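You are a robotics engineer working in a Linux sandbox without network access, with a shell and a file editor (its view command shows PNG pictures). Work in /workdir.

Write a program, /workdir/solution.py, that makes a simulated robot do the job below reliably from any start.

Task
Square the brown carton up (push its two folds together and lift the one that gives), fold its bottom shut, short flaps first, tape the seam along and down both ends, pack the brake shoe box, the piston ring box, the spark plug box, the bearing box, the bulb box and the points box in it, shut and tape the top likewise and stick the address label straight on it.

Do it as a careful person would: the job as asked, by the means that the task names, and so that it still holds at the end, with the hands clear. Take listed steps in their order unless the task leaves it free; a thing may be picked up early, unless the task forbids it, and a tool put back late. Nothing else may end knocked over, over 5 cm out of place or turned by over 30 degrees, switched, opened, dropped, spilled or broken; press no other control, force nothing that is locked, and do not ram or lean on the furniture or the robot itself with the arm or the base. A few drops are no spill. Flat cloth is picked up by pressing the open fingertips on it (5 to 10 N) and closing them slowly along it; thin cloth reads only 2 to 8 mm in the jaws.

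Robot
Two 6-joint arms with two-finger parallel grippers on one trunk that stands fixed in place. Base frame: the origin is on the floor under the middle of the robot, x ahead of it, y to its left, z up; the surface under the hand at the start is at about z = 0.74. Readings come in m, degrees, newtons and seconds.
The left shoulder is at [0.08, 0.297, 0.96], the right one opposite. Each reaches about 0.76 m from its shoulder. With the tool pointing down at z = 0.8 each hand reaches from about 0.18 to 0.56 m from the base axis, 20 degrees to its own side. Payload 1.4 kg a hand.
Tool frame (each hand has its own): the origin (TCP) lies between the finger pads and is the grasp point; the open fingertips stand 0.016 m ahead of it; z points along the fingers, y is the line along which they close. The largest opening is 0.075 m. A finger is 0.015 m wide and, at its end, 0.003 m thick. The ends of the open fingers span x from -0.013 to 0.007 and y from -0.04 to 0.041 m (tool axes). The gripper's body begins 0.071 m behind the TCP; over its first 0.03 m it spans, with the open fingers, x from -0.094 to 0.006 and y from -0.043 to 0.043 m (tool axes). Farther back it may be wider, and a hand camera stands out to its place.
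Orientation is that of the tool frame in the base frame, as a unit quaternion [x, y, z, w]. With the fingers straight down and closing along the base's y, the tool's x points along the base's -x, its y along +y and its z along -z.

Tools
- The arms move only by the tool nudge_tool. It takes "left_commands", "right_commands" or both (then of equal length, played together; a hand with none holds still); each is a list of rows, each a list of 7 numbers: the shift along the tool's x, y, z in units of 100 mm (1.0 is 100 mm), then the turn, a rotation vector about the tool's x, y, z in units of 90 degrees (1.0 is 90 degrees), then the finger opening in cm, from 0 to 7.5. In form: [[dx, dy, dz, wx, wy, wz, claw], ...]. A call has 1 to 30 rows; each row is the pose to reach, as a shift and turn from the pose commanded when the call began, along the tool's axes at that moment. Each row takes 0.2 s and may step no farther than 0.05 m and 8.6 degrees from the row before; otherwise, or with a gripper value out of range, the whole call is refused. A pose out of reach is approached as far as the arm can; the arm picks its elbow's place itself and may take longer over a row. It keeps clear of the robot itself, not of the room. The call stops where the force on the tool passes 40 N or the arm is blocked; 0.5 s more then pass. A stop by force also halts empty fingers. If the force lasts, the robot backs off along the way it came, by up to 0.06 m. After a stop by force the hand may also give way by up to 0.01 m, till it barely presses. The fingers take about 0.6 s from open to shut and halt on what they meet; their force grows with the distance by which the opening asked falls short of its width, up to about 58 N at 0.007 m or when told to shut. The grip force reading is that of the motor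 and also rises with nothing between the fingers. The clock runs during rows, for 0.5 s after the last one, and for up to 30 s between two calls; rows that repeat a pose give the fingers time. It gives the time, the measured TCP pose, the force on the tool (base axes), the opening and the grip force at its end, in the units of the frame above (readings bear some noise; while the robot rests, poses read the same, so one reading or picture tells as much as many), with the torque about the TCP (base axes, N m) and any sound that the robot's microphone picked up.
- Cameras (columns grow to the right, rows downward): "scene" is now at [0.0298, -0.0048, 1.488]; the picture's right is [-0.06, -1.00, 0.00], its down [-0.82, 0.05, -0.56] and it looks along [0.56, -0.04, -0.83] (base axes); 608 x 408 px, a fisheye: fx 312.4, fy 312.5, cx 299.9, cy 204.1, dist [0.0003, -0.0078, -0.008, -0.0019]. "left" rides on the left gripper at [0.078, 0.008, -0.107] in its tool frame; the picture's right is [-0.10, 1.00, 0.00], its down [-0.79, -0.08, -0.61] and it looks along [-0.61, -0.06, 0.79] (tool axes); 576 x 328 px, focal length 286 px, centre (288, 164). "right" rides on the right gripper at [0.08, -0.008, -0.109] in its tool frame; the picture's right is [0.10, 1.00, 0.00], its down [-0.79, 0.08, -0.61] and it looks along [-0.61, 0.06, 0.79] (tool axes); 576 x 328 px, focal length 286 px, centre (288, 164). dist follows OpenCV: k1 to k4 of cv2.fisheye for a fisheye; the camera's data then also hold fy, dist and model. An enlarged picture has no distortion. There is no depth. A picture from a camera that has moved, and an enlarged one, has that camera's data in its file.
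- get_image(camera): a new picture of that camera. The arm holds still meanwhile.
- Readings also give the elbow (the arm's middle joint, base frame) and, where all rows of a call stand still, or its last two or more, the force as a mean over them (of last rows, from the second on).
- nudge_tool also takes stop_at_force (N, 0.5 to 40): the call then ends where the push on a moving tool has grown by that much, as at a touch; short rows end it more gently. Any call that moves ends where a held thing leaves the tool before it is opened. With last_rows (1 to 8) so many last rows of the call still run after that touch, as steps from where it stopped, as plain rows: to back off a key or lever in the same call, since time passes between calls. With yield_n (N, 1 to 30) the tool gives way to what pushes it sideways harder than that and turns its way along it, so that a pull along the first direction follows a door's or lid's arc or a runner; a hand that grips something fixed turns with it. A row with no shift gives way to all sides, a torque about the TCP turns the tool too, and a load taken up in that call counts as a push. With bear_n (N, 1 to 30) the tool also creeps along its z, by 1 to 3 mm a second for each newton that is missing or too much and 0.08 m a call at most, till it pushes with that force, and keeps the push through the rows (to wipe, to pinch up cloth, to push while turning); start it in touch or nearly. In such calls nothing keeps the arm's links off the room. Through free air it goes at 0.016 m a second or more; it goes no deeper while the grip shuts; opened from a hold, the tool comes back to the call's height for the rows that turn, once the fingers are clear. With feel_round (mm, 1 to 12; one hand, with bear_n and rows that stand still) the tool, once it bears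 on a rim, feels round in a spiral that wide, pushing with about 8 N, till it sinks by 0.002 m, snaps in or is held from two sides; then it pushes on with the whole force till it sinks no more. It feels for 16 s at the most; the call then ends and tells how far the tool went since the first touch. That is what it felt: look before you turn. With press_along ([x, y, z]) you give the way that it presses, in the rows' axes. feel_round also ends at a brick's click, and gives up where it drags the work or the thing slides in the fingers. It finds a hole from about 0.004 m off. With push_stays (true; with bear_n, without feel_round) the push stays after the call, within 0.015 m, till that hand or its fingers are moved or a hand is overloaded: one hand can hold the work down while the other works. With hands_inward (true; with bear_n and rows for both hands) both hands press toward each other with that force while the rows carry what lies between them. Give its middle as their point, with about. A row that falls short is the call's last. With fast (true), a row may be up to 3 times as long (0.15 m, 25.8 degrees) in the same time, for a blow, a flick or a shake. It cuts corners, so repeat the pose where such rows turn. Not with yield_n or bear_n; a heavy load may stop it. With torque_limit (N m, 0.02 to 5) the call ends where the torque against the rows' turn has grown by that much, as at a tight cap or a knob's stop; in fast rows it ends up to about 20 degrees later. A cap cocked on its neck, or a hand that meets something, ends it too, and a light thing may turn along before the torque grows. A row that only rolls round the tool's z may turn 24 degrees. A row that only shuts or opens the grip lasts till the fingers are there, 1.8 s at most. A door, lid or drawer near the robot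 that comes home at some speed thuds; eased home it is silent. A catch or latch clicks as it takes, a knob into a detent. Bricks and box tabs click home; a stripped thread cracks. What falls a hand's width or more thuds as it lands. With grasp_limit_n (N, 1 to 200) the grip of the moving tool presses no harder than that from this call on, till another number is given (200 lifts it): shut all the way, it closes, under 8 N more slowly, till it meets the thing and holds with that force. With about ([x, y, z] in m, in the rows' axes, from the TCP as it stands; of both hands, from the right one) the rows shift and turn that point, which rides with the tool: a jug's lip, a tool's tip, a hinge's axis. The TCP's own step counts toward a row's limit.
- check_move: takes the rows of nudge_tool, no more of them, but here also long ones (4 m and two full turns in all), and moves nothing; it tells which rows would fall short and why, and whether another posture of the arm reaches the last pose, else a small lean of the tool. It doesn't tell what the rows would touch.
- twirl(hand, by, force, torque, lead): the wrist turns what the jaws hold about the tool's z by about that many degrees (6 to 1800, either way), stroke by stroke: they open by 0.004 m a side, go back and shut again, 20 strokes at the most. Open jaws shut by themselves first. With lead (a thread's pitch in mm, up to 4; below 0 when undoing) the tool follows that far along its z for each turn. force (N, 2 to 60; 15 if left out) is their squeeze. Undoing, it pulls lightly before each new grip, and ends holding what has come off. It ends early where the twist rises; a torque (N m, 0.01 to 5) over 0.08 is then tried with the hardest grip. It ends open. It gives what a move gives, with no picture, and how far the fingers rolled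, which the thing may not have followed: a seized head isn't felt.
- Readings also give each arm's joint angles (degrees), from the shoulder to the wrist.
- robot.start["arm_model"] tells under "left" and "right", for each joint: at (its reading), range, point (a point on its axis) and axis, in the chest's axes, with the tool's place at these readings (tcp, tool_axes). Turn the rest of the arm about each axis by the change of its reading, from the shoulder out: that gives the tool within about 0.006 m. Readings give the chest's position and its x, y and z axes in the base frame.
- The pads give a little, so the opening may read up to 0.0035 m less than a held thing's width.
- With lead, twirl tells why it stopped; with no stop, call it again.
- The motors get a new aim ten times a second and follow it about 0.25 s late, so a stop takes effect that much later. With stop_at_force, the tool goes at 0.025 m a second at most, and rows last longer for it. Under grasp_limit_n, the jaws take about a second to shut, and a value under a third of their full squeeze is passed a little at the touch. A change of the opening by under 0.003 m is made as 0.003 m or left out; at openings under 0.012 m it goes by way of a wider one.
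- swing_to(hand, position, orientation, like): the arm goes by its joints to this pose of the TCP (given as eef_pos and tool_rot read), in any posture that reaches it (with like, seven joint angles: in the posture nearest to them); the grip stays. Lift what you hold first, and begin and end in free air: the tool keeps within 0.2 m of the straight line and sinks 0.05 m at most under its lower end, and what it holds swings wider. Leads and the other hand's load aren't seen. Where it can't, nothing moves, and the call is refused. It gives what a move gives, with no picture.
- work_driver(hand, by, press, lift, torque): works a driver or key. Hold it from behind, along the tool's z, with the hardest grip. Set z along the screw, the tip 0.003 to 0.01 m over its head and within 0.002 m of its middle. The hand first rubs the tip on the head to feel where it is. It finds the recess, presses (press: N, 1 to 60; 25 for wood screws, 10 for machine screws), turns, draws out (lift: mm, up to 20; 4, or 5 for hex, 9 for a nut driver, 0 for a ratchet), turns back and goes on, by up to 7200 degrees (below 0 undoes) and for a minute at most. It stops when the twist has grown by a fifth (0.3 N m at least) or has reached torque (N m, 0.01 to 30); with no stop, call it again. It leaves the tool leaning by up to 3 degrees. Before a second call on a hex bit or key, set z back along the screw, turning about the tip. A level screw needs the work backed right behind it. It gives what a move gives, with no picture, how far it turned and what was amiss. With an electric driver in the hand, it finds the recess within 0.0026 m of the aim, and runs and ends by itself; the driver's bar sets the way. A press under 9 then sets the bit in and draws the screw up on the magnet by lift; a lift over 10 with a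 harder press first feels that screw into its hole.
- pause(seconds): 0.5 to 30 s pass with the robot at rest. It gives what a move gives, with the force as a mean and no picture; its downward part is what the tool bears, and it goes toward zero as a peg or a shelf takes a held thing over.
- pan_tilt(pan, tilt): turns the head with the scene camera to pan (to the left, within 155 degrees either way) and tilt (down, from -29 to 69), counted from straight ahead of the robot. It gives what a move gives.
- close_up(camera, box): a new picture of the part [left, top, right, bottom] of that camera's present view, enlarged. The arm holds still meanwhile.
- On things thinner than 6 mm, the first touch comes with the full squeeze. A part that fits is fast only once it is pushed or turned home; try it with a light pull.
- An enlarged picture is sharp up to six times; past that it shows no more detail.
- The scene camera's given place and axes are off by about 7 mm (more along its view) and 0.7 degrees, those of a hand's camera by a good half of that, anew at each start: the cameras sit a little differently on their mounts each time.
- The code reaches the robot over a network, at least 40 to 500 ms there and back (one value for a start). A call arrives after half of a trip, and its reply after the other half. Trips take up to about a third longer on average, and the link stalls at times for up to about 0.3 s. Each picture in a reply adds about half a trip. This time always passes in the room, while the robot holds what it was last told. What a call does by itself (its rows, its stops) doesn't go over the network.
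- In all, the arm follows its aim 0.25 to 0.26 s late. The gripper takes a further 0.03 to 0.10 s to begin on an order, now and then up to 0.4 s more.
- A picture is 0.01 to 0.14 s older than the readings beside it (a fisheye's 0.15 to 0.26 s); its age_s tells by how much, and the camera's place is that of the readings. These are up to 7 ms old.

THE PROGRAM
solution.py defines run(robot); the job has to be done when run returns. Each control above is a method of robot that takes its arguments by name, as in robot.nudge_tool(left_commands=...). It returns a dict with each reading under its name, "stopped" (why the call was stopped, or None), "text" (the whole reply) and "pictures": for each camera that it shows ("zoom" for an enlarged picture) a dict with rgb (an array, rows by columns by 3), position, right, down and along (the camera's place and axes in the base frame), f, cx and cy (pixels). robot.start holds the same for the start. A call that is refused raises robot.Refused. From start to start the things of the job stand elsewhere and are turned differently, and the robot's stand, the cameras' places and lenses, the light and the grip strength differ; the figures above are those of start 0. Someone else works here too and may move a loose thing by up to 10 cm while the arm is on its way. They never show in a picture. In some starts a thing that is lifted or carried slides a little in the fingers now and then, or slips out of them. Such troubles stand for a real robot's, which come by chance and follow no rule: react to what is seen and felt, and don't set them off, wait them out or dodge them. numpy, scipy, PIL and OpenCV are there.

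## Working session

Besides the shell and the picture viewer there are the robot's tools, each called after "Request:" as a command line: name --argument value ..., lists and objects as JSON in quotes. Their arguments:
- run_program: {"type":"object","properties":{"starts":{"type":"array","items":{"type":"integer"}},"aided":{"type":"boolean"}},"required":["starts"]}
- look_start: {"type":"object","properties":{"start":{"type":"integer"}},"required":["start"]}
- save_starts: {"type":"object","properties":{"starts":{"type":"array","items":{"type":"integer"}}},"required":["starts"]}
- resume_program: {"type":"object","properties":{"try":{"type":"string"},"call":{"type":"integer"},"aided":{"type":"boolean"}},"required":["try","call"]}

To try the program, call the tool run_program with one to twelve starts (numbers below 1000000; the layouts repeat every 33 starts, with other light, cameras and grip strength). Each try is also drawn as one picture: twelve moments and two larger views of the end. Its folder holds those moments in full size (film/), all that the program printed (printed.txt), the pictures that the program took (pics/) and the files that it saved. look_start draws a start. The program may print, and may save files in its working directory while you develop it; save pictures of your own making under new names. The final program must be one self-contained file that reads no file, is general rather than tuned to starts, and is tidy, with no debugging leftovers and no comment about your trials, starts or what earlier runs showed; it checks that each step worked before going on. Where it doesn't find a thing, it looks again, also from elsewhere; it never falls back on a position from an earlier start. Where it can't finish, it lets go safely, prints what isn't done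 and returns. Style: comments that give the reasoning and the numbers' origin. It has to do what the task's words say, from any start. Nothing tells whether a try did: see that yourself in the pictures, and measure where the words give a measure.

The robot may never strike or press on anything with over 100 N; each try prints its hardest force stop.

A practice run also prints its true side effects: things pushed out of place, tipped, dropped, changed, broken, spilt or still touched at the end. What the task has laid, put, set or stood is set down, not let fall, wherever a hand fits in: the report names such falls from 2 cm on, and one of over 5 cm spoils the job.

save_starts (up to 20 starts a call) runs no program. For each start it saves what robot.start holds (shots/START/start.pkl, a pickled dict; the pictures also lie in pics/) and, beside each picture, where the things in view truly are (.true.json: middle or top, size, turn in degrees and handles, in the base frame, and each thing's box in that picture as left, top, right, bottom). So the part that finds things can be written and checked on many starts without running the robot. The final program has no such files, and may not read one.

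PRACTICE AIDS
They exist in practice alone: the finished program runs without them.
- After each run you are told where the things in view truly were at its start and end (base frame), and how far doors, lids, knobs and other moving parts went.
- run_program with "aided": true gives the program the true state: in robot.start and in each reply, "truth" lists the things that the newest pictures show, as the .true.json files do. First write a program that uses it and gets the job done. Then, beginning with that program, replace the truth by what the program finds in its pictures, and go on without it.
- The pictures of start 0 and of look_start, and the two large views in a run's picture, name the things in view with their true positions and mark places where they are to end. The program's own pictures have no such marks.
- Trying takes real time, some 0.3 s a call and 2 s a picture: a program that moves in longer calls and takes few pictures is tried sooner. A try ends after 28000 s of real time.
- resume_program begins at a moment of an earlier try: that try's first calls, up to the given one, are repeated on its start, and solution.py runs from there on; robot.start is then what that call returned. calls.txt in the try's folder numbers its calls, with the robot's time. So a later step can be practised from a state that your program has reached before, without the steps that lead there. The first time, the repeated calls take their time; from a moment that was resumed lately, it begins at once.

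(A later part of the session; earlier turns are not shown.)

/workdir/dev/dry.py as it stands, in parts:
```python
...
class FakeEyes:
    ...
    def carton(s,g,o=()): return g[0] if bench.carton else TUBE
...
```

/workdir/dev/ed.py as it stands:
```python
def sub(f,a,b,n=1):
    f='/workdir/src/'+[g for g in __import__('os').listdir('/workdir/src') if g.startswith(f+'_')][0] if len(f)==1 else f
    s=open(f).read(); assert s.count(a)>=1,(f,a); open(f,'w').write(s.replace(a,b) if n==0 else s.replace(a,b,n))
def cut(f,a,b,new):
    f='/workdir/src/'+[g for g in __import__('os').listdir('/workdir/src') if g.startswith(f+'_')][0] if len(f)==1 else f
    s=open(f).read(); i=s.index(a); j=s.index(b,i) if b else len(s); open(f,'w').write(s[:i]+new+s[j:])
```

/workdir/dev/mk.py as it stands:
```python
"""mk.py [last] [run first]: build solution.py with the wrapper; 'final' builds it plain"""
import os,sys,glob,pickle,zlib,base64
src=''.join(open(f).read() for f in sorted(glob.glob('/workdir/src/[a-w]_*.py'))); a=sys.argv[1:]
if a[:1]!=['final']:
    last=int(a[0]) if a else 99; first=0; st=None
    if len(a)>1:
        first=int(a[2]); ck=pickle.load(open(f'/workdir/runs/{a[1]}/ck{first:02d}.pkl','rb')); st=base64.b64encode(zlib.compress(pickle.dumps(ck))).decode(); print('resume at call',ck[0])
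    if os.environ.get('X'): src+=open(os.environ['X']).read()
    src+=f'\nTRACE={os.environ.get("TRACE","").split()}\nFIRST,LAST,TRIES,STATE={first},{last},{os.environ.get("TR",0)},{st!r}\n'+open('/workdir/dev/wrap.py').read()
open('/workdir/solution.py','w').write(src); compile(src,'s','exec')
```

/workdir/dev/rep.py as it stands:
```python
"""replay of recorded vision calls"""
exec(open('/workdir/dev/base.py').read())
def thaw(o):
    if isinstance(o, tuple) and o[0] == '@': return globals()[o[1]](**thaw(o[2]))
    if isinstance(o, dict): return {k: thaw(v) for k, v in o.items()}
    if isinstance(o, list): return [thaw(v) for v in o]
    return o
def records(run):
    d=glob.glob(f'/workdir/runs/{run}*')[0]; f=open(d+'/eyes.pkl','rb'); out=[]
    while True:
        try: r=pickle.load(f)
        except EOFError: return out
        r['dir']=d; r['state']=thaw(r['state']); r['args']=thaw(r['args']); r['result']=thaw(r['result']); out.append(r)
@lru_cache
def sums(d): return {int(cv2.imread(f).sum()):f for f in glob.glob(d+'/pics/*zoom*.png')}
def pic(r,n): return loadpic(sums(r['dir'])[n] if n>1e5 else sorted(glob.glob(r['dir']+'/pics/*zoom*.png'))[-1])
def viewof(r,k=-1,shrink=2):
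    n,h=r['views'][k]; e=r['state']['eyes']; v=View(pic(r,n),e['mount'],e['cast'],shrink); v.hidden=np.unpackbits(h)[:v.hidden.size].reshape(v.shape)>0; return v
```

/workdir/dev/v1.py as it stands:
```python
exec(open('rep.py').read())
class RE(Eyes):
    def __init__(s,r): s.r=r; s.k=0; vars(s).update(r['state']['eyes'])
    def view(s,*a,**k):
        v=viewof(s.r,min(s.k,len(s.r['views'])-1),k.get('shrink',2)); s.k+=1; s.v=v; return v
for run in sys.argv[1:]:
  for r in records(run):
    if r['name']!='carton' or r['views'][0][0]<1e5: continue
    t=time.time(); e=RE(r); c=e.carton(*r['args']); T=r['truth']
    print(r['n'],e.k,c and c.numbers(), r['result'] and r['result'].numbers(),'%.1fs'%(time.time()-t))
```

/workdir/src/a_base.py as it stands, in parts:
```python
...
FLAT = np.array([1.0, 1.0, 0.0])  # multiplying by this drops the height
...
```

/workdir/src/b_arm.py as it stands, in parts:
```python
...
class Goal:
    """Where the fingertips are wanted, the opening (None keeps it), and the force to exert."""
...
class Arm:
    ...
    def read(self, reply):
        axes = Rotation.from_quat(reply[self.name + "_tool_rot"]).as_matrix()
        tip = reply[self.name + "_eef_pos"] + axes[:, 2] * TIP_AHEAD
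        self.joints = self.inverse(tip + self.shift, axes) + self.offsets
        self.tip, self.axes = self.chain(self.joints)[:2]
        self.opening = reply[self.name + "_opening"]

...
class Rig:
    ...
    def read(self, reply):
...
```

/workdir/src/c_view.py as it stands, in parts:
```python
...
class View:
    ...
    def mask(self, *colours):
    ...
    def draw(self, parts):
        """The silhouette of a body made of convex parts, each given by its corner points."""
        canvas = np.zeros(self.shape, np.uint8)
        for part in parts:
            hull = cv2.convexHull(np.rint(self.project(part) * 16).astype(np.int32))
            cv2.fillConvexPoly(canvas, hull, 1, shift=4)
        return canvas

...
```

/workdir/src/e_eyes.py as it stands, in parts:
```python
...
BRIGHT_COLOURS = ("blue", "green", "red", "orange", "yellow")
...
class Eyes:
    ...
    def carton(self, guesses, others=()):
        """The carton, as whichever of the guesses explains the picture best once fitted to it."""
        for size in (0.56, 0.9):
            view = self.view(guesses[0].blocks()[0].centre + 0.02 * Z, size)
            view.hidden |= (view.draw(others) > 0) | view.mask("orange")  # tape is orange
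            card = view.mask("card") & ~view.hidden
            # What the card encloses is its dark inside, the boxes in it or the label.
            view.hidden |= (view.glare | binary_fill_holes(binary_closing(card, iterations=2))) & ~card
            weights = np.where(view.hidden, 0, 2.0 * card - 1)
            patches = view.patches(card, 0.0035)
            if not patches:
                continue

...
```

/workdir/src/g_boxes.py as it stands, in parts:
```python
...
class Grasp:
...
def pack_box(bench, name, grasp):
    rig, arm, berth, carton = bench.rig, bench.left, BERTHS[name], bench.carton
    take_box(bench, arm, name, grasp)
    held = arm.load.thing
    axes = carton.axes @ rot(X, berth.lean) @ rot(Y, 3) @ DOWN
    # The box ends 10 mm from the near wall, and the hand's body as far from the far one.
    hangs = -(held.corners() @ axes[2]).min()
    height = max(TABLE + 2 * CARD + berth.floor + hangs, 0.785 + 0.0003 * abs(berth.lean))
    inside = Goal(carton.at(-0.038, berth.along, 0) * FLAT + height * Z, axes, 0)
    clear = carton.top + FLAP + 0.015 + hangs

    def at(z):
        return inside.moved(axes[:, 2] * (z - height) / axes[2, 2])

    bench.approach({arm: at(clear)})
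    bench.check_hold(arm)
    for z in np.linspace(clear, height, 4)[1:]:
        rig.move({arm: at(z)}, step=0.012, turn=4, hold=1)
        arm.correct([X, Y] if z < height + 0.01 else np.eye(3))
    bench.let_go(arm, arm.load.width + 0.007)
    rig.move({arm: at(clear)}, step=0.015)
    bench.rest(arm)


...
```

```bash
cd /workdir/src; cat b_arm.py
```

```text
# ------------------------------------------------------------------------------------------- arms

# Joint ranges and link lengths are those of robot.start["arm_model"], less 2 degrees at each stop.
# The elbow (third joint) is straight at 13.8 degrees; bent to 24, it costs only 2 mm of reach.
JOINT_LOW = vec(-146, -86, 24, -86, 4, -116)
JOINT_HIGH = vec(171, 116, 173, 86, 176, 116)
UPPER_ARM, FOREARM, FOREARM_KINK, WRIST_LINK = 0.264, 0.25224, 13.761, 0.074
TIP_AHEAD = 0.016  # the fingertips stand this far ahead of the TCP
TIP_TO_WRIST = vec(-0.044, 0, -0.1823)  # in tool axes
STIFFNESS = vec(80, 80, 80, 10, 10, 10)  # N m per radian: how the joints give under a steady push
WIDE = 0.075  # largest opening
TOOL_DOWN = vec(0, 25, 105, 50, 90, 0)  # a posture in the middle of the work
STAND = Block(np.zeros(3), np.eye(3), vec(0.182, 0.45, 0.862))  # check_move keeps the hands out


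def slack(q):
    """Degrees left to the nearest joint stop; negative if a posture can't be taken."""
    return np.minimum(q - JOINT_LOW, JOINT_HIGH - q).min(-1)


@lru_cache
def hand_spheres(opening, camera_side):
    """The gripper in tool axes about the fingertips: wedge fingers, body, wrist, camera stalk."""
    spheres = []
    for z, back, thick in ((0, -0.006, 0.003), (-0.012, -0.015, 0.004), (-0.024, -0.025, 0.006),
                           (-0.036, -0.035, 0.01), (-0.049, -0.048, 0.014), (-0.061, -0.07, 0.019),
                           (-0.072, -0.094, 0.023)):
        spheres += [(x, side * (opening / 2 + thick), z, 0)
                    for x in np.linspace(back, 0.006, 3) for side in (-1, 1)]
    for x, side in product((-0.094, -0.044, 0.006), (-1, 0, 1)):
        spheres += [(x, side * max(0.043, opening / 2 + 0.026), -0.082, 0),
                    (x, side * 0.043, -0.111, 0)]
    spheres += [(-0.044, 0, z, 0.03) for z in (-0.096, -0.126, -0.151)]
    spheres += [(0.086, 0.008 * camera_side, -0.138, 0.0135),
                (0.05, 0, -0.14, 0.007), (0.02, 0, -0.14, 0.007)]
    return np.array(spheres)


@dataclass
class Goal:
    """Where the fingertips are wanted, the opening (None keeps it), and the force to exert."""

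    tip: np.ndarray
    axes: np.ndarray
    jaws: float = None
    push: np.ndarray = field(default_factory=lambda: np.zeros(3))

    def moved(self, by, **changes):
        return replace(self, tip=self.tip + by, **changes)


@dataclass
class Load:
    """What a hand holds, in tool axes about the fingertips."""

    name: str
    thing: object
    source: object = None  # the thing as it lay before, in the base frame
    width: float = 0.0  # between the jaws
    weight: float = 0.0
    contact: np.ndarray = field(default_factory=lambda: np.zeros(3))  # where a push acts


class Arm:
    """Kinematics and state of one arm. Poses are those of the point between the fingertips."""

    def __init__(self, name):
        self.name = name
        self.side = 1 if name == "left" else -1
        self.base = vec(0.06, 0.3 * self.side, 0.96)
        self.flange = np.array([[1, 0, 0], [0, 0, -self.side], [0, self.side, 0]], float)
        self.trim = np.zeros(3)  # added to every aim, against friction and sag
        self.offsets, self.shift = np.zeros(6), np.zeros(3)  # true minus read: joints, base
        self.load = None
        self.tip = self.axes = self.joints = self.opening = None  # readings
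        self.aim = self.sent = None  # the goal last asked for, and the pose sent for it

    def calibrate(self, offsets, shift):
        """Take joint offsets into account. The readings are nearly right with the tool pointing
        down, so the base is shifted to make up for the offsets there, and then by shift more."""
        self.offsets, self.shift = offsets, np.zeros(3)
        self.shift = shift + self.chain(TOOL_DOWN, raw=True)[0] - self.chain(TOOL_DOWN)[0]

    def read(self, reply):
        axes = Rotation.from_quat(reply[self.name + "_tool_rot"]).as_matrix()
        tip = reply[self.name + "_eef_pos"] + axes[:, 2] * TIP_AHEAD
        self.joints = self.inverse(tip + self.shift, axes) + self.offsets
        self.tip, self.axes = self.chain(self.joints)[:2]
        self.opening = reply[self.name + "_opening"]

    def resync(self):
        """After a stop of either arm the robot takes the measured pose for the commanded one."""
        jaws = self.aim.jaws if self.aim else self.opening
        self.aim = Goal(self.tip, self.axes, jaws)
        self.sent = Goal(*self.chain(self.joints, raw=True)[:2], jaws)
        self.trim = np.zeros(3)

    def with_jaws(self, goal):
        return replace(goal, jaws=self.aim.jaws) if goal.jaws is None else goal

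    def chain(self, q, raw=False):
        """For joint readings (one set or a stack): tip, tool axes, joint points and joint axes.
        With raw, as the robot itself reckons them."""
        base = self.base if raw else self.base + self.shift
        q = np.moveaxis(q if raw else q + self.offsets, -1, 0)
        swivel = rot(Z, -self.side * q[0])
        up, across = swivel[..., 2], swivel[..., 1]
        upper, fore, link = (swivel @ rot(Y, a) for a in
                             (q[1], q[1] + q[2] - FOREARM_KINK, q[1] + q[2] + q[3]))
        shoulder = base + 0.02 * swivel[..., 0]
        elbow = shoulder + UPPER_ARM * upper[..., 2]
        cuff = elbow + FOREARM * fore[..., 2]
        wrist = cuff + WRIST_LINK * link[..., 2]
        axes = link @ rot(X, -self.side * q[4]) @ self.flange @ rot(Z, -self.side * q[5])
        points = [base + 0 * wrist, shoulder, elbow, cuff, wrist, wrist]
        hinges = [-self.side * up, across, across, across, -self.side * link[..., 0],
                  -self.side * axes[..., 2]]
        return wrist - axes @ TIP_TO_WRIST, axes, np.stack(points, -2), np.stack(hinges, -2)

    def inverse(self, tip, axes):
        """Joint readings for a pose or a stack. Out of reach, the elbow comes out below its range."""
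        reach = tip + axes @ TIP_TO_WRIST - self.base - self.shift
        swivel = bearing(reach)
        local = rot(Z, -swivel) @ axes
        pitch = np.degrees(np.arctan2(local[..., 0, 2], local[..., 2, 2]))
        out = norm(reach[..., :2]) - 0.02 - WRIST_LINK * sin(pitch)
        up = reach[..., 2] - WRIST_LINK * cos(pitch)
        bend = (out**2 + up**2 - UPPER_ARM**2 - FOREARM**2) / (2 * UPPER_ARM * FOREARM)
        elbow = np.degrees(np.arccos(np.clip(bend, -1, 1)))
        lift = np.degrees(np.arctan2(out, up)
                          - np.arctan2(FOREARM * sin(elbow), UPPER_ARM + FOREARM * cos(elbow)))
        elbow = elbow + FOREARM_KINK - 170 * np.maximum(0, bend - 1)
        wrist = np.degrees(np.arccos(np.clip(-self.side * local[..., 1, 2], -1, 1)))
        roll = bearing((rot(Y, -pitch) @ local)[..., 0, :])
        return np.stack([-self.side * swivel, lift, elbow, wrap(pitch - lift - elbow), wrist,
                         self.side * roll], -1) - self.offsets

    def solve(self, tip, axes):
        """Joint angles within range. If need be the tool leans, so that the tip stays on target."""
        q = self.inverse(tip, axes)
        start = np.clip(q, JOINT_LOW, JOINT_HIGH)
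        if np.array_equal(q, start):
            return q

        def miss(joints):
            there, held, _, _ = self.chain(joints)
            return np.r_[(there - tip) * 1e4, turn_between(axes, held)]  # 1 mm counts as 10 degrees

        return least_squares(miss, start, bounds=(JOINT_LOW - 1e-6, JOINT_HIGH + 1e-6), xtol=1e-4).x

    def command(self, goal):
        """The pose to send, so that the soft joints end up at the goal and exert its push."""
        q = self.solve(goal.tip + self.trim, goal.axes)
        tip, axes, points, hinges = self.chain(q)
        forces = [(tip, goal.push)]
        if self.load:
            forces = [(tip + axes @ self.load.contact, goal.push),
                      (tip + axes @ self.load.thing.centre, Z * self.load.weight)]
        torque = sum((hinges * np.cross(at - points, force)).sum(1) for at, force in forces)
        q = np.clip(q + np.degrees(torque / STIFFNESS), JOINT_LOW, JOINT_HIGH)
        return Goal(*self.chain(q, raw=True)[:2], goal.jaws)

    def spheres(self, q, opening=None):
        """The hand, its load and then, as the last 13, the links, for one or more postures."""
        tip, axes, points, hinges = self.chain(q)
        hand = hand_spheres(self.aim.jaws if opening is None else opening, self.side)
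        if self.load:
            hand = np.vstack([hand, self.load.thing.points()])
        _, shoulder, elbow, cuff, wrist, _ = np.moveaxis(points, -2, 0)
        links = [wrist, wrist + hinges[..., 4, :] * self.side * 0.05, cuff]
        links += [lerp(a, b, t) for a, b in ((cuff, elbow), (elbow, shoulder))
                  for t in (0.2, 0.4, 0.6, 0.8, 1)]
        centres = np.concatenate([tip[..., None, :] + hand[:, :3] @ np.swapaxes(axes, -1, -2),
                                  np.stack(links, -2)], -2)
        radii = np.r_[hand[:, 3], 0.035, 0.035, [0.046] * 6, [0.05] * 5]
        return np.concatenate([centres, centres[..., :1] * 0 + radii[:, None]], -1)

    def contact(self, pose=None):
        """The working point (the fingertips, or that of a held tool) in a pose or as read."""
        pose = pose or self
        return pose.tip + pose.axes @ self.load.contact if self.load else pose.tip

    def holding(self, place):
        """The goal that brings what is held to a place."""
        axes = place.axes @ self.load.thing.axes.T
        return Goal(place.centre - axes @ self.load.thing.centre, axes, 0)

    def holds(self):
        """The pads give, so the opening reads up to 3.5 mm less than the width."""
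        return -0.007 < self.opening - self.load.width < 0.004

    def correct(self, along=np.eye(3), gain=0.7):
        """Trim away the present position error along those directions in which nothing touches."""
        error = self.contact(self.aim) - self.contact()
        for direction in along:
            self.trim = self.trim + gain * direction * np.clip(error @ direction, -0.012, 0.012)
        self.trim = np.clip(self.trim, -0.02, 0.02)
        return max(abs(error @ direction) for direction in along)


class Rig:
    """Both arms: straight moves in contact, and planned moves through free air."""

    def __init__(self, robot):
        self.robot = robot
        self.left, self.right = self.arms = Arm("left"), Arm("right")
        self.heard = []
        self.adrift = False
        self.random = np.random.default_rng(0)
        self.read(robot.start)
        for arm in self.arms:
            arm.resync()

    def read(self, reply):
        if "left_eef_pos" in reply:
            for arm in self.arms:
                arm.read(reply)
        for line in reply["text"].splitlines():
            if line.startswith("heard:"):
                self.heard += line[6:].replace(",", " ").split()
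        return reply

    def pause(self, seconds):
        self.read(self.robot.pause(seconds=seconds))

    def anchor(self, arm):
        """Rows are relative, and a stop leaves their origin some mm in doubt. This move is not."""
        pose = arm.sent
        self.read(self.robot.swing_to(
            hand=arm.name, position=(pose.tip - TIP_AHEAD * pose.axes[:, 2]).tolist(),
            orientation=Rotation.from_matrix(pose.axes).as_quat().tolist()))

    def send(self, poses, **options):
        """Play lists of poses {arm: [Goal]} together, split into the rows and calls allowed."""
        rows = {arm: [arm.sent] for arm in poses}
        for k in range(len(next(iter(poses.values())))):
            legs = {arm: (rows[arm][-1], poses[arm][k]) for arm in poses}
            count = max(steps(*leg, 0.035, 7.5) for leg in legs.values())
            for arm, leg in legs.items():
                rows[arm] += [blend(*leg, (i + 1) / count) for i in range(count)]
        for first in range(1, len(next(iter(rows.values()))), 30):
            commands = {arm.name + "_commands": [row(arm.sent, p) for p in path[first:first + 30]]
                        for arm, path in rows.items()}
            reply = self.read(self.robot.nudge_tool(**commands, **options))
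            for arm, path in rows.items():
                arm.sent = path[first:first + 30][-1]
            if reply["stopped"] or "out of reach" in reply["text"]:
                for arm in self.arms:
                    arm.resync()
                self.adrift = True
                raise Trouble(reply["stopped"] or "a pose was out of reach")

    def move(self, paths, step=0.02, turn=6, hold=0, **options):
        """Straight lines through {arm: goal or list of goals}; step and turn are per 0.2 s row."""
        paths = {arm: path if isinstance(path, list) else [path] for arm, path in paths.items()}
        poses = {arm: [] for arm in paths}
        for goals in zip(*paths.values()):
            goals = [arm.with_jaws(goal) for arm, goal in zip(paths, goals)]
            count = max(steps(arm.aim, goal, step, turn) for arm, goal in zip(paths, goals))
            for arm, goal in zip(paths, goals):
                poses[arm] += [arm.command(blend(arm.aim, goal, (i + 1) / count))
                               for i in range(count)]
                arm.aim = goal
        self.send({arm: path + path[-1:] * hold for arm, path in poses.items()}, **options)

    def settle(self, *arms, within=0.0015):
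        """Trim the arms onto their aims; they have to be in free air."""
        for _ in range(4):
            if max(arm.correct() for arm in arms) < within:
                break
            self.move({arm: arm.aim for arm in arms}, hold=1)

    def grip(self, arm, opening, force=200):
        self.move({arm: replace(arm.aim, jaws=opening)}, hold=4, grasp_limit_n=force)

    def other(self, arm):
        return self.right if arm is self.left else self.left

    def clearance(self, arm, q, things, opening=None):
        """Least distance of the arm to the table, the things, the other arm and its own stand."""
        body = arm.spheres(q, opening)
        hand = body[..., :-13, :]
        gaps = [body[..., 2] - body[..., 3] - TABLE] + [thing.gap(body) for thing in things]
        gaps.append(STAND.gap(hand[..., :len(hand_spheres(0, arm.side)), :]))
        gaps.append(norm(hand[..., :2]) - hand[..., 3] - 0.09)  # the head's mast
        gaps.append(norm(hand[..., :2] - arm.base[:2]) - hand[..., 3] - 0.075)  # own shoulder
        gaps.append(apart(body, self.other(arm).spheres(self.other(arm).joints)[::2]))
        return np.min([gap.min(-1) for gap in gaps], 0)

    def route(self, arm, start, end, things, opening):
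        """Postures from start to end that keep 2 cm off everything, or less near the two ends."""
        ends = np.array([start, end])
        tips, gaps = arm.chain(ends)[0], self.clearance(arm, ends, things, opening)

        def free(a, b):
            q = np.linspace(a, b, int(abs(b - a).max() / 2.5) + 2)
            needed = (gaps - 0.003 + 0.2 * cdist(arm.chain(q)[0], tips)).min(1)
            return (self.clearance(arm, q, things, opening) >= np.minimum(needed, 0.02)).all()

        if free(start, end):
            return [start, end]
        # Grow a random tree from either end, each node kept as the path that leads to it.
        trees = [[[start]], [[end]]]
        for k in range(2000):
            own, other = trees[k % 2], trees[1 - k % 2]
            path = own[self.random.integers(len(own))]
            q = np.clip(path[-1] + self.random.normal(0, 1, 6) * vec(9, 9, 9, 12, 12, 15),
                        JOINT_LOW, JOINT_HIGH)
            if not free(path[-1], q):
                continue
            own.append(path + [q])
            nearest = min(other, key=lambda p: norm(p[-1] - q))
            if free(q, nearest[-1]):
                path = (own[-1] + nearest[::-1])[::-1 if k % 2 else 1]
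                short, i = [start], 0
                while i < len(path) - 1:
                    i = next(j for j in range(len(path) - 1, i, -1)
                             if j == i + 1 or free(path[i], path[j]))
                    short.append(path[i])
                return short
        raise Trouble(f"no free way for the {arm.name} arm")

    def way(self, arm, goal, things):
        """One posture a row on the way to a goal, no part of the hand faster than 0.14 m/s."""
        start, end = arm.solve(arm.aim.tip, arm.aim.axes), arm.solve(goal.tip, goal.axes)
        route = self.route(arm, start, end, things, max(goal.jaws, arm.aim.jaws))
        postures = []
        for a, b in zip(route, route[1:]):
            swept = norm(np.diff(arm.spheres(np.linspace(a, b, 5))[..., :3], axis=0)).sum(0).max()
            count = int(max(swept / 0.028, abs(b - a).max() / 7)) + 1
            postures += list(np.linspace(a, b, count + 1)[1:])
        return postures

    def travel(self, goals, things):
        """Go to {arm: goal} through free air; both at once unless they would come near each other."""
        goals = {arm: arm.with_jaws(goal) for arm, goal in goals.items()}
        ways = {arm: self.way(arm, goal, things) for arm, goal in goals.items()}
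        count = max(map(len, ways.values())) + 1
        ways = {arm: way + way[-1:] * (count - len(way)) for arm, way in ways.items()}
        if len(ways) == 2:
            bodies = zip(*(arm.spheres(np.array(way)) for arm, way in ways.items()))
            if min(apart(a, b).min() for a, b in bodies) < 0.02:
                for arm, goal in goals.items():
                    self.travel({arm: goal}, things)
                return
        for arm, goal in goals.items():
            arm.aim, arm.trim = goal, np.zeros(3)
        self.send({arm: [arm.command(Goal(*arm.chain(q)[:2], arm.aim.jaws)) for q in way]
                   for arm, way in ways.items()})


def apart(spheres, others):
    """Distances between two arms, less 0.012 for the parts that the spheres leave out."""
    distances = cdist(spheres[..., :3].reshape(-1, 3), others[:, :3]) - others[:, 3]
    return distances.min(1).reshape(spheres.shape[:-1]) - spheres[..., 3] - 0.012


def steps(a, b, step, turn):
    """How many rows it takes from one goal to the next; a force builds up by 3 N a row."""
    return int(max(norm(b.tip - a.tip) / step, norm(turn_between(a.axes, b.axes)) / turn,
                   norm(b.push - a.push) / 3) - 1e-6) + 1


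def blend(a, b, t):
    return Goal(lerp(a.tip, b.tip, t), a.axes @ turned(turn_between(a.axes, b.axes) * t), b.jaws,
                lerp(a.push, b.push, t))


def row(origin, pose):
    """A pose as a row of nudge_tool: the TCP's shift in 0.1 m, the turn in 90 degrees, cm."""
    shift = pose.tip - origin.tip - (pose.axes[:, 2] - origin.axes[:, 2]) * TIP_AHEAD
    return [*(shift @ origin.axes * 10).tolist(),
            *(turn_between(origin.axes, pose.axes) / 90).tolist(),
            float(np.clip(pose.jaws, 0, WIDE) * 100)]
```

```bash
cd /workdir/dev; cat > /tmp/e.py <<'E'
exec(open('/workdir/dev/ed.py').read())
sub('g', "inside = Goal(carton.at(-0.038, berth.along, 0) * FLAT + height * Z, axes, 0)", "inside = Goal(carton.at(-0.038, berth.along, 0) * FLAT + height * Z, axes)")
sub('e', """view.hidden |= (view.draw(others) > 0) | view.mask("orange")  # tape is orange""", """view.hidden |= (view.draw(others) > 0) | view.mask(*BRIGHT_COLOURS)  # tape, boxes""")
E
python /tmp/e.py; python v1.py 077 076; TR=1 python mk.py 12 076_start0 9; cat ../src/h_carton.py
```

```text
541 1 [ 0.382  0.077 -1.     2.625 -1.25   0.     0.     1.25 ] [ 0.382  0.077 -1.     2.625 -1.25   0.     0.     1.25 ] 0.6s
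555 1 [ 0.383  0.077 -1.     2.625 -1.25   0.     0.     1.25 ] [ 0.383  0.077 -1.     2.625 -1.25   0.     0.     1.25 ] 0.3s
562 1 [ 0.383  0.077 -1.     2.438 -1.25   0.     0.     1.25 ] [ 0.383  0.077 -1.     2.438 -1.25   0.     0.     1.25 ] 0.4s
576 1 [ 0.382  0.077 -1.25   3.    -1.25   0.     0.     1.25 ] [ 0.382  0.077 -1.25   3.    -1.25   0.     0.     1.25 ] 0.4s
583 1 [ 0.383  0.077 -1.25   2.812 -1.25   0.     0.     1.25 ] [ 0.383  0.077 -1.25   2.812 -1.25   0.     0.     1.25 ] 0.3s
601 1 [ 0.383  0.077 -1.25   2.438 -1.25   0.     0.     1.25 ] [ 0.383  0.077 -1.25   2.438 -1.25   0.     0.     1.25 ] 0.3s
608 1 [ 0.383  0.077 -1.25   2.625 -1.25   0.     0.     1.25 ] [ 0.383  0.077 -1.25   2.625 -1.25   0.     0.     1.25 ] 0.3s
624 1 [ 0.382  0.077 -1.     2.625 -1.25   0.     0.     1.25 ] None 0.3s
628 1 [ 0.383  0.074 -1.     2.625 -1.25   0.     0.     1.25 ] None 0.5s
632 1 [ 0.382  0.08  -1.5    2.812 -2.5    0.     0.     3.75 ] None 0.5s
388 1 [ 0.416  0.026 69.5   -2.25  50.    80.    55.    78.75 ] [ 0.416  0.026 69.5   -2.25  50.    80.    55.    78.75 ] 0.6s
418 1 [ 0.415  0.026 69.5   -2.25  50.    80.    55.    78.75 ] [ 0.415  0.026 69.5   -2.25  50.    80.    55.    78.75 ] 0.4s
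428 1 [ 0.413  0.024 70.25  -3.    47.5   80.    53.75  78.75 ] [ 0.413  0.024 70.25  -3.    47.5   80.    53.75  78.75 ] 0.8s
489 1 [ 0.414  0.022 69.5   -1.875 90.    90.    90.    90.   ] [ 0.414  0.022 69.5   -1.875 90.    90.    90.    90.   ] 0.5s
490 1 [ 0.414  0.021 69.5   -1.5   87.5   78.75  87.5   77.5  ] [ 0.414  0.021 69.5   -1.5   87.5   78.75  87.5   77.5  ] 0.4s
491 1 [ 0.414  0.021 69.5   -2.062 87.5   80.    86.25  77.5  ] [ 0.414  0.021 69.5   -2.062 87.5   80.    86.25  77.5  ] 0.3s
494 1 [ 0.414  0.021 69.5   -2.062 87.5   80.    86.25  77.5  ] [ 0.414  0.021 69.5   -2.062 87.5   80.    86.25  77.5  ] 0.3s
498 1 [ 0.424  0.025 36.25  -1.312 81.25  80.    85.    78.75 ] [ 0.424  0.025 36.25  -1.312 81.25  80.    85.    78.75 ] 0.4s
504 1 [ 0.425  0.025 35.25  -1.312 83.75  81.25  78.75  78.75 ] [ 0.425  0.025 35.25  -1.312 83.75  81.25  78.75  78.75 ] 0.4s
508 1 [ 0.441  0.029  5.    -2.438 76.25  78.75  62.5   76.25 ] [ 0.441  0.029  5.    -2.438 76.25  78.75  62.5   76.25 ] 0.4s
509 1 [ 0.441  0.03   4.5   -2.25  72.5   80.    58.75  78.75 ] [ 0.441  0.03   4.5   -2.25  72.5   80.    58.75  78.75 ] 0.3s
512 1 [ 0.441  0.03   4.5   -1.688 73.75  80.    58.75  78.75 ] [ 0.441  0.03   4.5   -1.688 73.75  80.    58.75  78.75 ] 0.3s
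522 1 [ 0.43   0.032  2.25  90.   ] [ 0.43   0.032  2.25  90.   ] 0.5s
523 1 [ 0.43   0.032  2.25  90.   ] [ 0.43   0.032  2.25  90.   ] 0.1s
524 1 [ 0.43   0.032  2.25  90.   ] [ 0.43   0.032  2.25  90.   ] 0.1s
528 1 [ 0.43   0.032  2.25  90.   ] [ 0.43   0.032  2.25  90.   ] 0.1s
538 1 [ 0.383  0.078 -1.     2.438 -1.25   0.     0.     0.   ] [ 0.383  0.078 -1.     2.438 -1.25   0.     0.     0.   ] 0.8s
resume at call 538
# ----------------------------------------------------------------------------------------- carton

def between(start, end, t):
    """A carton part of the way to the place of another."""
    return replace(start, centre=lerp(start.centre, end.centre, t),
                   yaw=start.yaw + t * (end.yaw - start.yaw))


def both(bench, goal, stages):
    """Paths for both arms, from goal(side, *stage) for each stage; side is 1 for the left."""
    return {arm: [goal(arm.side, *stage) for stage in stages] for arm in bench.arms}


def drag_flat(bench, target):
    """Slide the flat carton under the fingertips of both hands."""
    start = bench.carton

    def goal(side, t, above, force=0):
        tube = between(start, target, t)
        return Goal(tube.at(0, 0.115 * side - 0.075, TABLE + 0.009 + above),
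                    tube.axes @ rot(Y, -12) @ rot(X, -20 * side) @ DOWN, 0, -force * Z)

    bench.approach({arm: goal(arm.side, 0, 0.05) for arm in bench.arms})
    bench.rig.move(both(bench, goal, [(0, 0), (0, 0, 3.5), (0.5, 0, 3.5), (1, 0, 3.5)]), step=0.01)
    for arm in bench.arms:
        arm.correct([X, Y], gain=1)  # the hands lag under the table's friction
    bench.rig.move(both(bench, goal, [(1, 0, 3.5)] * 3 + [(1, 0), (1, 0.06)]), step=0.015)
    bench.rest()
    bench.see_carton(between(start, target, 1), start)


def lift_fold(bench):
    """Push the two folds together and lift the right one until the carton is past square."""
    rig, tube, right = bench.rig, bench.carton, bench.right

    def pose(angle, radius, above=0.0, gap=0.0, force=0):
        """Both hands: the left one at its fold, the right one on the arc of the other."""
        foot = tube.at(0, LONG + gap, TABLE + np.interp(angle, (75, 100), (-0.003, 0.004)))
        tip = tube.at(0, -LONG - radius * cos(angle), TABLE + above + radius * sin(angle))
        push = force * unit(tip - foot)
        return (Goal(foot, tube.axes @ rot(X, -np.interp(angle, (45, 100), (42, 58))) @ DOWN, 0,
                     push * FLAT),
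                Goal(tip, tube.axes @ rot(X, np.interp(angle, (15, 50), (22, 42))) @ DOWN, 0, -push))

    def move(stages, **options):
        rig.move(dict(zip(bench.arms, map(list, zip(*stages)))), **options)

    def span():
        return norm(bench.left.tip - right.tip)

    start = tube.rise * (tube.rise >= 10)
    outside = pose(start, FOLD + 0.012, gap=0.012)
    bench.approach({arm: goal.moved(0.05 * Z) for arm, goal in zip(bench.arms, outside)})
    move([outside], step=0.012)
    if not start:
        # Flat, the carton is a straight strut that gives only to a push in line with its creases.
        # The right fold lies from 5 to 12 mm above the table, so the hand feels for the table.
        move([[goal.moved(-0.012 * Z) for goal in outside]], step=0.005, hold=2)
        for height in right.tip[2] - TABLE + vec(0.0075, 0.0095, 0.006):
            move([pose(0, FOLD + 0.01, height + up, 0.005) for up in (0.02, 0)], step=0.008, hold=1)
            rig.settle(right, within=0.0008)
            move([pose(0, FOLD - 0.01, height)], step=0.005, hold=1)
            right.correct([Z])
            move([pose(0, FOLD - 0.006, height, force=4)], hold=2)
            if span() < 2 * LONG + FOLD - 0.02:
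                raise Trouble("a finger has slid over its fold")
            move([pose(0, FOLD - 0.004, height, force=13)], hold=2)
            flat = span()
            move([pose(a, FOLD - 0.004, height, force=f) for a, f in ((10, 13), (20, 11), (26, 9))],
                 step=0.006, hold=1)
            if span() < flat - 0.003:  # by 6 mm if it has opened, not at all if it has only tipped
                break
            move([pose(0, FOLD, height, force=f) for f in (3, 0)], step=0.01)
        else:
            raise Trouble("the fold does not give")
        right.trim, start = np.zeros(3), 26
    # The right fingertip runs 10 mm inside the fold's arc, so that it can't slip off outwards.
    move([pose(a, 0.14, 0.002, force=np.interp(a, (30, 75), (4, 2.5)))
          for a in np.linspace(start + 4, 118, 9)], step=0.008)
    rig.pause(4)
    move([pose(a, 0.14, 0.002) for a in (105, 90, 75, 60)] + [pose(50, 0.19, 0.02, 0.04)], step=0.012)
    bench.carton = replace(tube, rise=70)
    bench.rest()
    bench.see_carton(bench.carton, tube)


def bend_over(bench):
    """Lean the carton over as far as its creases go, by a fingertip on its top. Held there for
    five seconds, they spring back by 45 degrees, which leaves it square."""
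    rig, tube = bench.rig, bench.carton

    def goal(angle, down=0, above=0.0):
        tip = tube.at(0, 0.04 - LONG - FOLD * cos(angle), TABLE + 2 * CARD + FOLD * sin(angle) + above)
        aside = down * np.interp(angle, (70, 115), (0.5, 0))
        return Goal(tip, tube.axes @ rot(X, 25) @ DOWN, 0, tube.axes @ vec(0, aside, -down))

    bench.approach({bench.right: goal(tube.rise, above=0.04)})
    rig.move({bench.right: [goal(tube.rise, above=-0.002)]
              + [goal(a, np.interp(a, (75, 100), (4, 7))) for a in np.linspace(tube.rise, 135, 7)]},
             step=0.008)
    rig.pause(5)
    rig.move({bench.right: [goal(a, down) for a, down in ((135, 3), (120, 3), (105, 2), (92, 0))]
              + [goal(92, above=0.04)]}, step=0.01)
    bench.carton = replace(tube, rise=90)
    bench.rest()
    bench.see_carton(bench.carton, tube)


def square(bench):
    bench.see_carton()
    for _ in range(3):
        if bench.carton.rise < 10 and shifted(bench.carton, squaring_place(bench), 0.015, 6):
            drag_flat(bench, squaring_place(bench))
    if bench.carton.rise < 62:
        lift_fold(bench)
    if 62 <= bench.carton.rise < 85:
        bend_over(bench)
    if bench.carton.rise < 85:
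        raise Trouble("the carton is not square")


def pinches(bench, arm, start, end, wall):
    """How easily, and with what tool axes, a hand can push on a wall's middle along the way."""
    towards, tilt, roll = grid(range(-60, 61, 15), range(35, 80, 10), range(-180, 180, 20))
    ease = np.full(len(tilt), np.inf)
    for t in (0, 0.5, 1):
        carton = between(start, end, t)
        point, normal = on_wall(carton, wall)
        # The hand turns by half as much as the carton.
        axes = tilted(bearing(-normal) + towards + (0.5 - t) * (end.yaw - start.yaw) / 2, tilt, roll)
        things = bench.things(bench.carton) + carton.blocks()
        alive = ease > 0
        ease[alive] = np.minimum(ease[alive], bench.ease(arm, point + 0.012 * normal, axes[alive],
                                                         things, 0))
        if t == 0:
            first = axes
    # Fingers that point at the wall hold by their tips; their backs are slippery.
    merit = np.minimum(ease, 1.2) + 0.7 * cos(towards) * sin(tilt) - 0.0005 * abs(roll)
    return ease[merit.argmax()], first[merit.argmax()]


def on_wall(carton, wall):
    """The point of a wall at which it is pinched, and its outer normal."""
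    normal = carton.axes @ SIDES[wall]
    height = TABLE + SHORT if isinstance(carton, Tube) else carton.top - 0.035
    return carton.centre + normal * (LONG if wall % 2 else SHORT) + height * Z, normal


def slide(bench, target):
    """Slide and turn the carton to a place, pinched between the fingertips of both hands."""
    rig = bench.rig
    for _ in range(8):
        start = bench.see_carton()
        if not shifted(start, target, 0.016, 5):
            return
        aim = replace(target, yaw=start.yaw + wrap(target.yaw - start.yaw, 180))
        strokes = int(abs(aim.yaw - start.yaw) / 40) + 1
        walls = (LEFT_SIDE, RIGHT_SIDE) if isinstance(start, Tube) else range(4)
        plans = []
        for share, wall in product(np.array([1, 0.6, 0.3]) / strokes, walls):
            if on_wall(start, wall)[1][1] > 0 and (not plans or max(p[0] for p in plans) < 0.9):
                end = between(start, aim, share)
                sides = {1: wall, -1: (wall + 2) % 4}
                found = {arm.side: pinches(bench, arm, start, end, sides[arm.side])
                         for arm in bench.arms}
                plans.append((min(ease for ease, _ in found.values()), end, sides, found))
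        ease, end, sides, found = max(plans, key=lambda plan: plan[0])
        if ease < 0.3:
            raise Trouble("the carton stands where the hands can't take it")
        force = 5 if bench.boxes() else 8  # more for the packed carton

        def goal(side, t, gap, force=0):
            point, normal = on_wall(between(start, end, t), sides[side])
            return Goal(point + gap * normal, rot(Z, t * (end.yaw - start.yaw) / 2) @ found[side][1],
                        0, -force * normal)

        bench.approach({arm: goal(arm.side, 0, 0.03) for arm in bench.arms})
        rig.move(both(bench, goal, [(0, 0.001)] + [(t, 0.001, force) for t in np.linspace(0, 1, 5)]),
                 step=0.008, turn=2, hold=1)
        for arm in bench.arms:  # make up for the lag along the walls
            arm.correct([np.cross(Z, on_wall(end, sides[arm.side])[1]), Z], gain=0.6)
        rig.move(both(bench, goal, [(1, 0.001, force)] * 3 + [(1, 0.001), (1, 0.035)]), step=0.012)
        bench.carton = end
        bench.rest()
    raise Trouble("the carton does not go to its place")


def middle(carton):
    """The point halfway between the middles of the two short walls."""
    if isinstance(carton, Tube):
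        return carton.at(0, -SHORT * cos(carton.rise), TABLE + SHORT + CARD / 2)
    return carton.at(0, 0, -WALL / 2)


def tumble(bench, result):
    """Lift the carton by its short walls, turn it a quarter turn away from the robot, set it down.

    Between two single fingertips an open carton would fold up again. So the left hand is open:
    its two fingertips keep their wall upright and turn it, and the right hand only pushes.
    """
    rig, start = bench.rig, bench.see_carton()
    heights = vec(middle(start)[2], middle(result)[2]) - TABLE

    def goal(side, t, gap, force=0, lift=0.0):
        axes = rot(Z, lerp(start.yaw, result.yaw, t))
        height = TABLE + lift + heights @ vec(cos(90 * t), sin(90 * t))  # of its lowest edge: lift
        centre = lerp(middle(start), middle(result), t) * FLAT + height * Z
        # Held high and near, the hands stay above the boxes, and its weight helps the turn.
        tip = centre + axes @ rot(Y, 90 * t) @ vec(-0.025, side * (LONG + gap), -0.002 * side)
        tilt, lean, roll, jaws = (45 - 50 * t, 48 * side, -20 * side, 0)
        return Goal(tip, axes @ rot(Y, -tilt) @ rot(X, -lean) @ DOWN @ rot(Z, roll), jaws,
                    axes @ vec(0, -side * force, force / 8))

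    bench.approach({arm: goal(arm.side, 0, 0.03) for arm in bench.arms})
    rig.move(both(bench, goal, [(0, 0.012)]), step=0.008)
    rig.settle(*bench.arms, within=0.002)
    rig.move(both(bench, goal, [(0, 0.003), (0, 0.003, 4)]), step=0.008, hold=2)
    rig.move(both(bench, goal, [(t, 0.003, 4, 0.02) for t in np.linspace(0, 1, 10)]),
             step=0.008, turn=3.5, hold=1)
    for arm in bench.arms:
        arm.correct([X, Z])
    rig.move(both(bench, goal, [(1, 0.003, 4, -0.004)]), step=0.006, hold=2)
    rig.move(both(bench, goal, [(1, 0.003), (1, 0.045, 0, 0.01)]), step=0.012)
    bench.carton = result
    bench.rest()
    if type(bench.see_carton(result, start)) is not type(result):
        raise Trouble("the carton has not turned over")


def stand_on_top(bench):
    """From lying to standing on the edges of its top flaps."""
    if isinstance(bench.see_carton(), Tube):
        square(bench)
        tumble(bench, Carton(bench.spot, SHORT_FLAPS_YAW, inverted=True))


def lay_down(bench):
    carton = bench.see_carton()
    if isinstance(carton, Carton):
        slide(bench, replace(carton, centre=bench.spot + 0.02 * X, yaw=0))
        tumble(bench, Tube(bench.spot + 0.02 * X, 0, 90, taped=True))


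def stand_upright(bench):
    if isinstance(bench.see_carton(), Tube):
        tumble(bench, packing_place(bench))


# ------------------------------------------------------------------------------------------ flaps

# Each hand has to come at its flap from outside; these yaws of the carton leave both the reach.
SHORT_FLAPS_YAW, SEAM_YAW, LABEL_YAW = 10, 66, 105


def on_flap(carton, side, angle, radius, axes, force=0):
    """Shut fingers on the outer face of a flap, that far from its hinge, pressing on it."""
    hinge, flap = carton.flap(side, angle)
    return Goal(hinge + flap @ vec(CARD, 0, radius), axes, 0, -force * flap[:, 0])


def fold_short_flaps(bench):
    """Both at once, so that the pushes cancel. Held at 154 degrees, they spring back to level."""
    slide(bench, replace(bench.carton, centre=bench.spot, yaw=SHORT_FLAPS_YAW))
    rig, carton = bench.rig, bench.carton

    def goal(side, angle, force=0, away=0):
        # The fingers point straight at the flap: if they slid along it, the carton would fold up
        # between them. The hands come upright, and keep to the near side, to dip between the
        # long flaps.
        lean = np.interp(angle, (15, 60, 100, 150), (72, 36, 18, 2))
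        tilt = np.interp(angle, (0, 100), (10, 8) if side > 0 else (20, 14))
        axes = carton.axes @ rot(Y, -tilt) @ rot(X, -side * lean) @ DOWN
        pose = on_flap(carton, LEFT_SIDE if side > 0 else RIGHT_SIDE, angle, 0.058, axes, force)
        return pose.moved(carton.axes @ vec(-0.018, 0.06 * side * away, 0.04 * away))

    bench.approach({arm: goal(arm.side, -25) for arm in bench.arms})
    rig.move(both(bench, goal, [(-5,)] + [(a, 5) for a in np.linspace(5, 154, 10)]), step=0.012)
    rig.pause(4)
    rig.move(both(bench, goal, [(a,) for a in np.linspace(150, 45, 6)] + [(45, 0, 1)]))
    bench.carton = replace(carton, flaps=vec(0, 90, 0, 90))
    bench.rest()
    if bench.see_carton(bench.carton, carton).flaps[1::2].min() < 55:
        raise Trouble("a short flap has not stayed down")


def break_long_flaps(bench):
    """Start the stiff creases of the long flaps with open jaws: one finger bears on the wall at
    the hinge while the other levers the flap over. The two hands push against each other."""
    rig, carton = bench.rig, bench.carton

    def goal(side, angle, out, above, force=0):
        normal = carton.axes[:, 0] * side
        across = Z * cos(angle) - normal * sin(angle)  # from the lower finger to the upper one
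        pointing = -Z * sin(angle) - normal * cos(angle)
        # The hands come in askew, and the left one upside down, to stay within their joints.
        swing, roll = (34, -5) if side > 0 else (15, 1)
        across = rot(pointing, roll) @ across
        lower = carton.at(side * (SHORT + 0.003 + out), 0, above)
        return Goal(lower + 0.039 * across, frame(rot(across, swing) @ pointing, -side * across),
                    WIDE, -force * normal)

    bench.approach({arm: goal(arm.side, 38, 0.075, 0) for arm in bench.arms})
    for stage in ((38, 0.052, -0.004), (38, 0.04, -0.004, 4), (38, 0.02, -0.004, 7),
                  (38, 0, -0.004, 10), (52, 0, -0.015, 7), (62, 0, -0.015, 6)):
        rig.move(both(bench, goal, [stage]), step=0.008, turn=3)
        for arm in bench.arms:
            arm.correct([Z])
    rig.pause(2.5)
    rig.move(both(bench, goal, [(52, 0, -0.015), (40, 0.01, 0), (38, 0.075, 0.02)]), step=0.015, turn=4)
    bench.carton = replace(carton, flaps=vec(35, 90, 35, 90))


def press_long_flaps(bench):
    """Press both long flaps level for a while; they then rest about half shut."""
    rig, carton = bench.rig, bench.carton

    def goal(side, angle, force=0, away=0):
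        first, last = ((-76, 52, -117), (-75, 49, -92)) if side > 0 else ((83, 44, 124), (86, 47, 86))
        axes = rot(Z, carton.yaw - SEAM_YAW) @ tilted(*lerp(first, last, angle / 90))
        pose = on_flap(carton, FAR_SIDE if side > 0 else NEAR_SIDE, angle, 0.05, axes, force)
        return pose.moved(away * (side * carton.axes[:, 0] + 0.4 * Z))

    bench.approach({arm: goal(arm.side, 15, 0, 0.03) for arm in bench.arms})
    rig.move(both(bench, goal, [(a, np.interp(a, (20, 50, 90), (0, 4, 7)))
                                for a in np.linspace(20, 90, 7)]), step=0.012)
    rig.pause(3.5)
    rig.move(both(bench, goal, [(80,), (60,), (40,), (40, 0, 0.07)]))
    bench.carton = replace(carton, flaps=vec(45, 90, 45, 90))


def fold_long_flaps(bench):
    slide(bench, replace(bench.carton, centre=bench.spot, yaw=SEAM_YAW))
    if bench.carton.flaps[::2].min() < 22:
        break_long_flaps(bench)
        bench.rest()
        if bench.see_carton().flaps[::2].min() < 15:
            raise Trouble("a long flap has not given way")
    press_long_flaps(bench)
    bench.rest()
    # The open hand that is to hold them down spans flaps that are shut by 32 degrees or more.
    if bench.see_carton().flaps[::2].min() < 35:
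        raise Trouble("a long flap has sprung back")
```

Request:
resume_program --try "076_start0" --call 538 --aided true

```text
start 0: the program ran to its end; ended at 1447 s after 254 calls; force stops 0; side effects: none; picture: runs/078_start0/film.png
truly, at the start (base frame, m): brown carton middle [0.344, 0.078, 0.742], turned -83.0 degrees; brake shoe box middle [0.569, 0.407, 0.758], turned 79.0 degrees; brown carton inside top [0.299, 0.073, 0.818], turned -83.0 degrees; piston ring box middle [0.601, 0.225, 0.749], turned -52.0 degrees; spark plug box middle [0.479, 0.257, 0.753], turned 71.0 degrees; bearing box middle [0.683, 0.36, 0.751], turned 177.0 degrees; bulb box middle [0.35, 0.361, 0.759], turned -169.0 degrees; points box middle [0.346, 0.254, 0.752], turned 110.0 degrees; address label middle [0.535, -0.438, 0.815], turned -96.0 degrees; brown carton back bottom flap middle [0.273, -0.081, 0.751], turned to 0.0 degrees (shut 90.0, open 0.0); brown carton back wall middle [0.361, -0.071, 0.751], turned to 178.0 degrees (shut 90.0, open 0.0); brown carton front bottom flap middle [0.255, 0.068, 0.742], turned to 0.0 degrees (shut 90.0, open 0.0); brown carton left bottom flap middle [0.255, 0.103, 0.748], turned to 0.0 degrees (shut 90.0, open 0.0); brown carton left wall middle [0.339, 0.113, 0.748], turned to 2.0 degrees (shut 90.0, open 0.0); brown carton back top flap middle [0.449, -0.06, 0.751], turned to 0.0 degrees (shut 90.0, open 0.0); brown carton left top flap middle [0.424, 0.123, 0.748], turned to 0.0 degrees (shut 90.0, open 0.0)
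truly, at the end (base frame, m): brown carton middle [0.443, 0.1, 0.792], turned -36.0 degrees; brake shoe box middle [0.416, 0.003, 0.765], turned 55.0 degrees; piston ring box middle [0.387, 0.012, 0.814], turned 56.0 degrees; spark plug box middle [0.457, -0.028, 0.76], turned 46.0 degrees; points box middle [0.319, 0.053, 0.759], turned -119.0 degrees; address label middle [0.535, -0.438, 0.815], turned -96.0 degrees; brown carton back top flap middle [0.36, -0.027, 0.881], turned to 1.5 degrees (shut 90.0, open 0.0); label feeder middle [0.561, -0.441, 0.777], turned -96.0 degrees; red tape gun middle [0.315, -0.275, 0.769], turned -59.0 degrees; brown carton right top flap middle [0.46, -0.008, 0.841], turned to 87.9 degrees (shut 90.0, open 0.0); brown carton front top flap middle [0.443, 0.101, 0.881], turned to -0.2 degrees (shut 90.0, open 0.0); brown carton right wall middle [0.492, -0.029, 0.792], turned to 87.4 degrees (shut 90.0, open 0.0)
truly, parts that move: brown carton back bottom flap turns from 90 (shut) to 0 (open) degrees: 0 at the start, 0 to 0 on the way, 0 at the end; brown carton back wall turns from 90 (shut) to 0 (open) degrees: 178 at the start, 92.6 to 178 on the way, 92.6 at the end; brown carton front bottom flap turns from 90 (shut) to 0 (open) degrees: 0 at the start, 0 to 90.2 on the way, 90 at the end; brown carton left bottom flap turns from 90 (shut) to 0 (open) degrees: 0 at the start, 0 to 90.1 on the way, 89.7 at the end; brown carton left wall turns from 90 (shut) to 0 (open) degrees: 2 at the start, 2 to 87.4 on the way, 87.4 at the end; brown carton back top flap turns from 90 (shut) to 0 (open) degrees: 0 at the start, -0.4 to 1.5 on the way, 1.5 at the end; brown carton left top flap turns from 90 (shut) to 0 (open) degrees: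 0 at the start, 0 to 152.2 on the way, 89.5 at the end; brown carton right top flap turns from 90 (shut) to 0 (open) degrees: 0 at the start, 0 to 149.1 on the way, 87.9 at the end
Stopped: the carton does not go to its place. Not done: folding the long top flaps, taping the top, sticking on the label, putting the tape gun back
calls 792 t 1446.5 real 673
```

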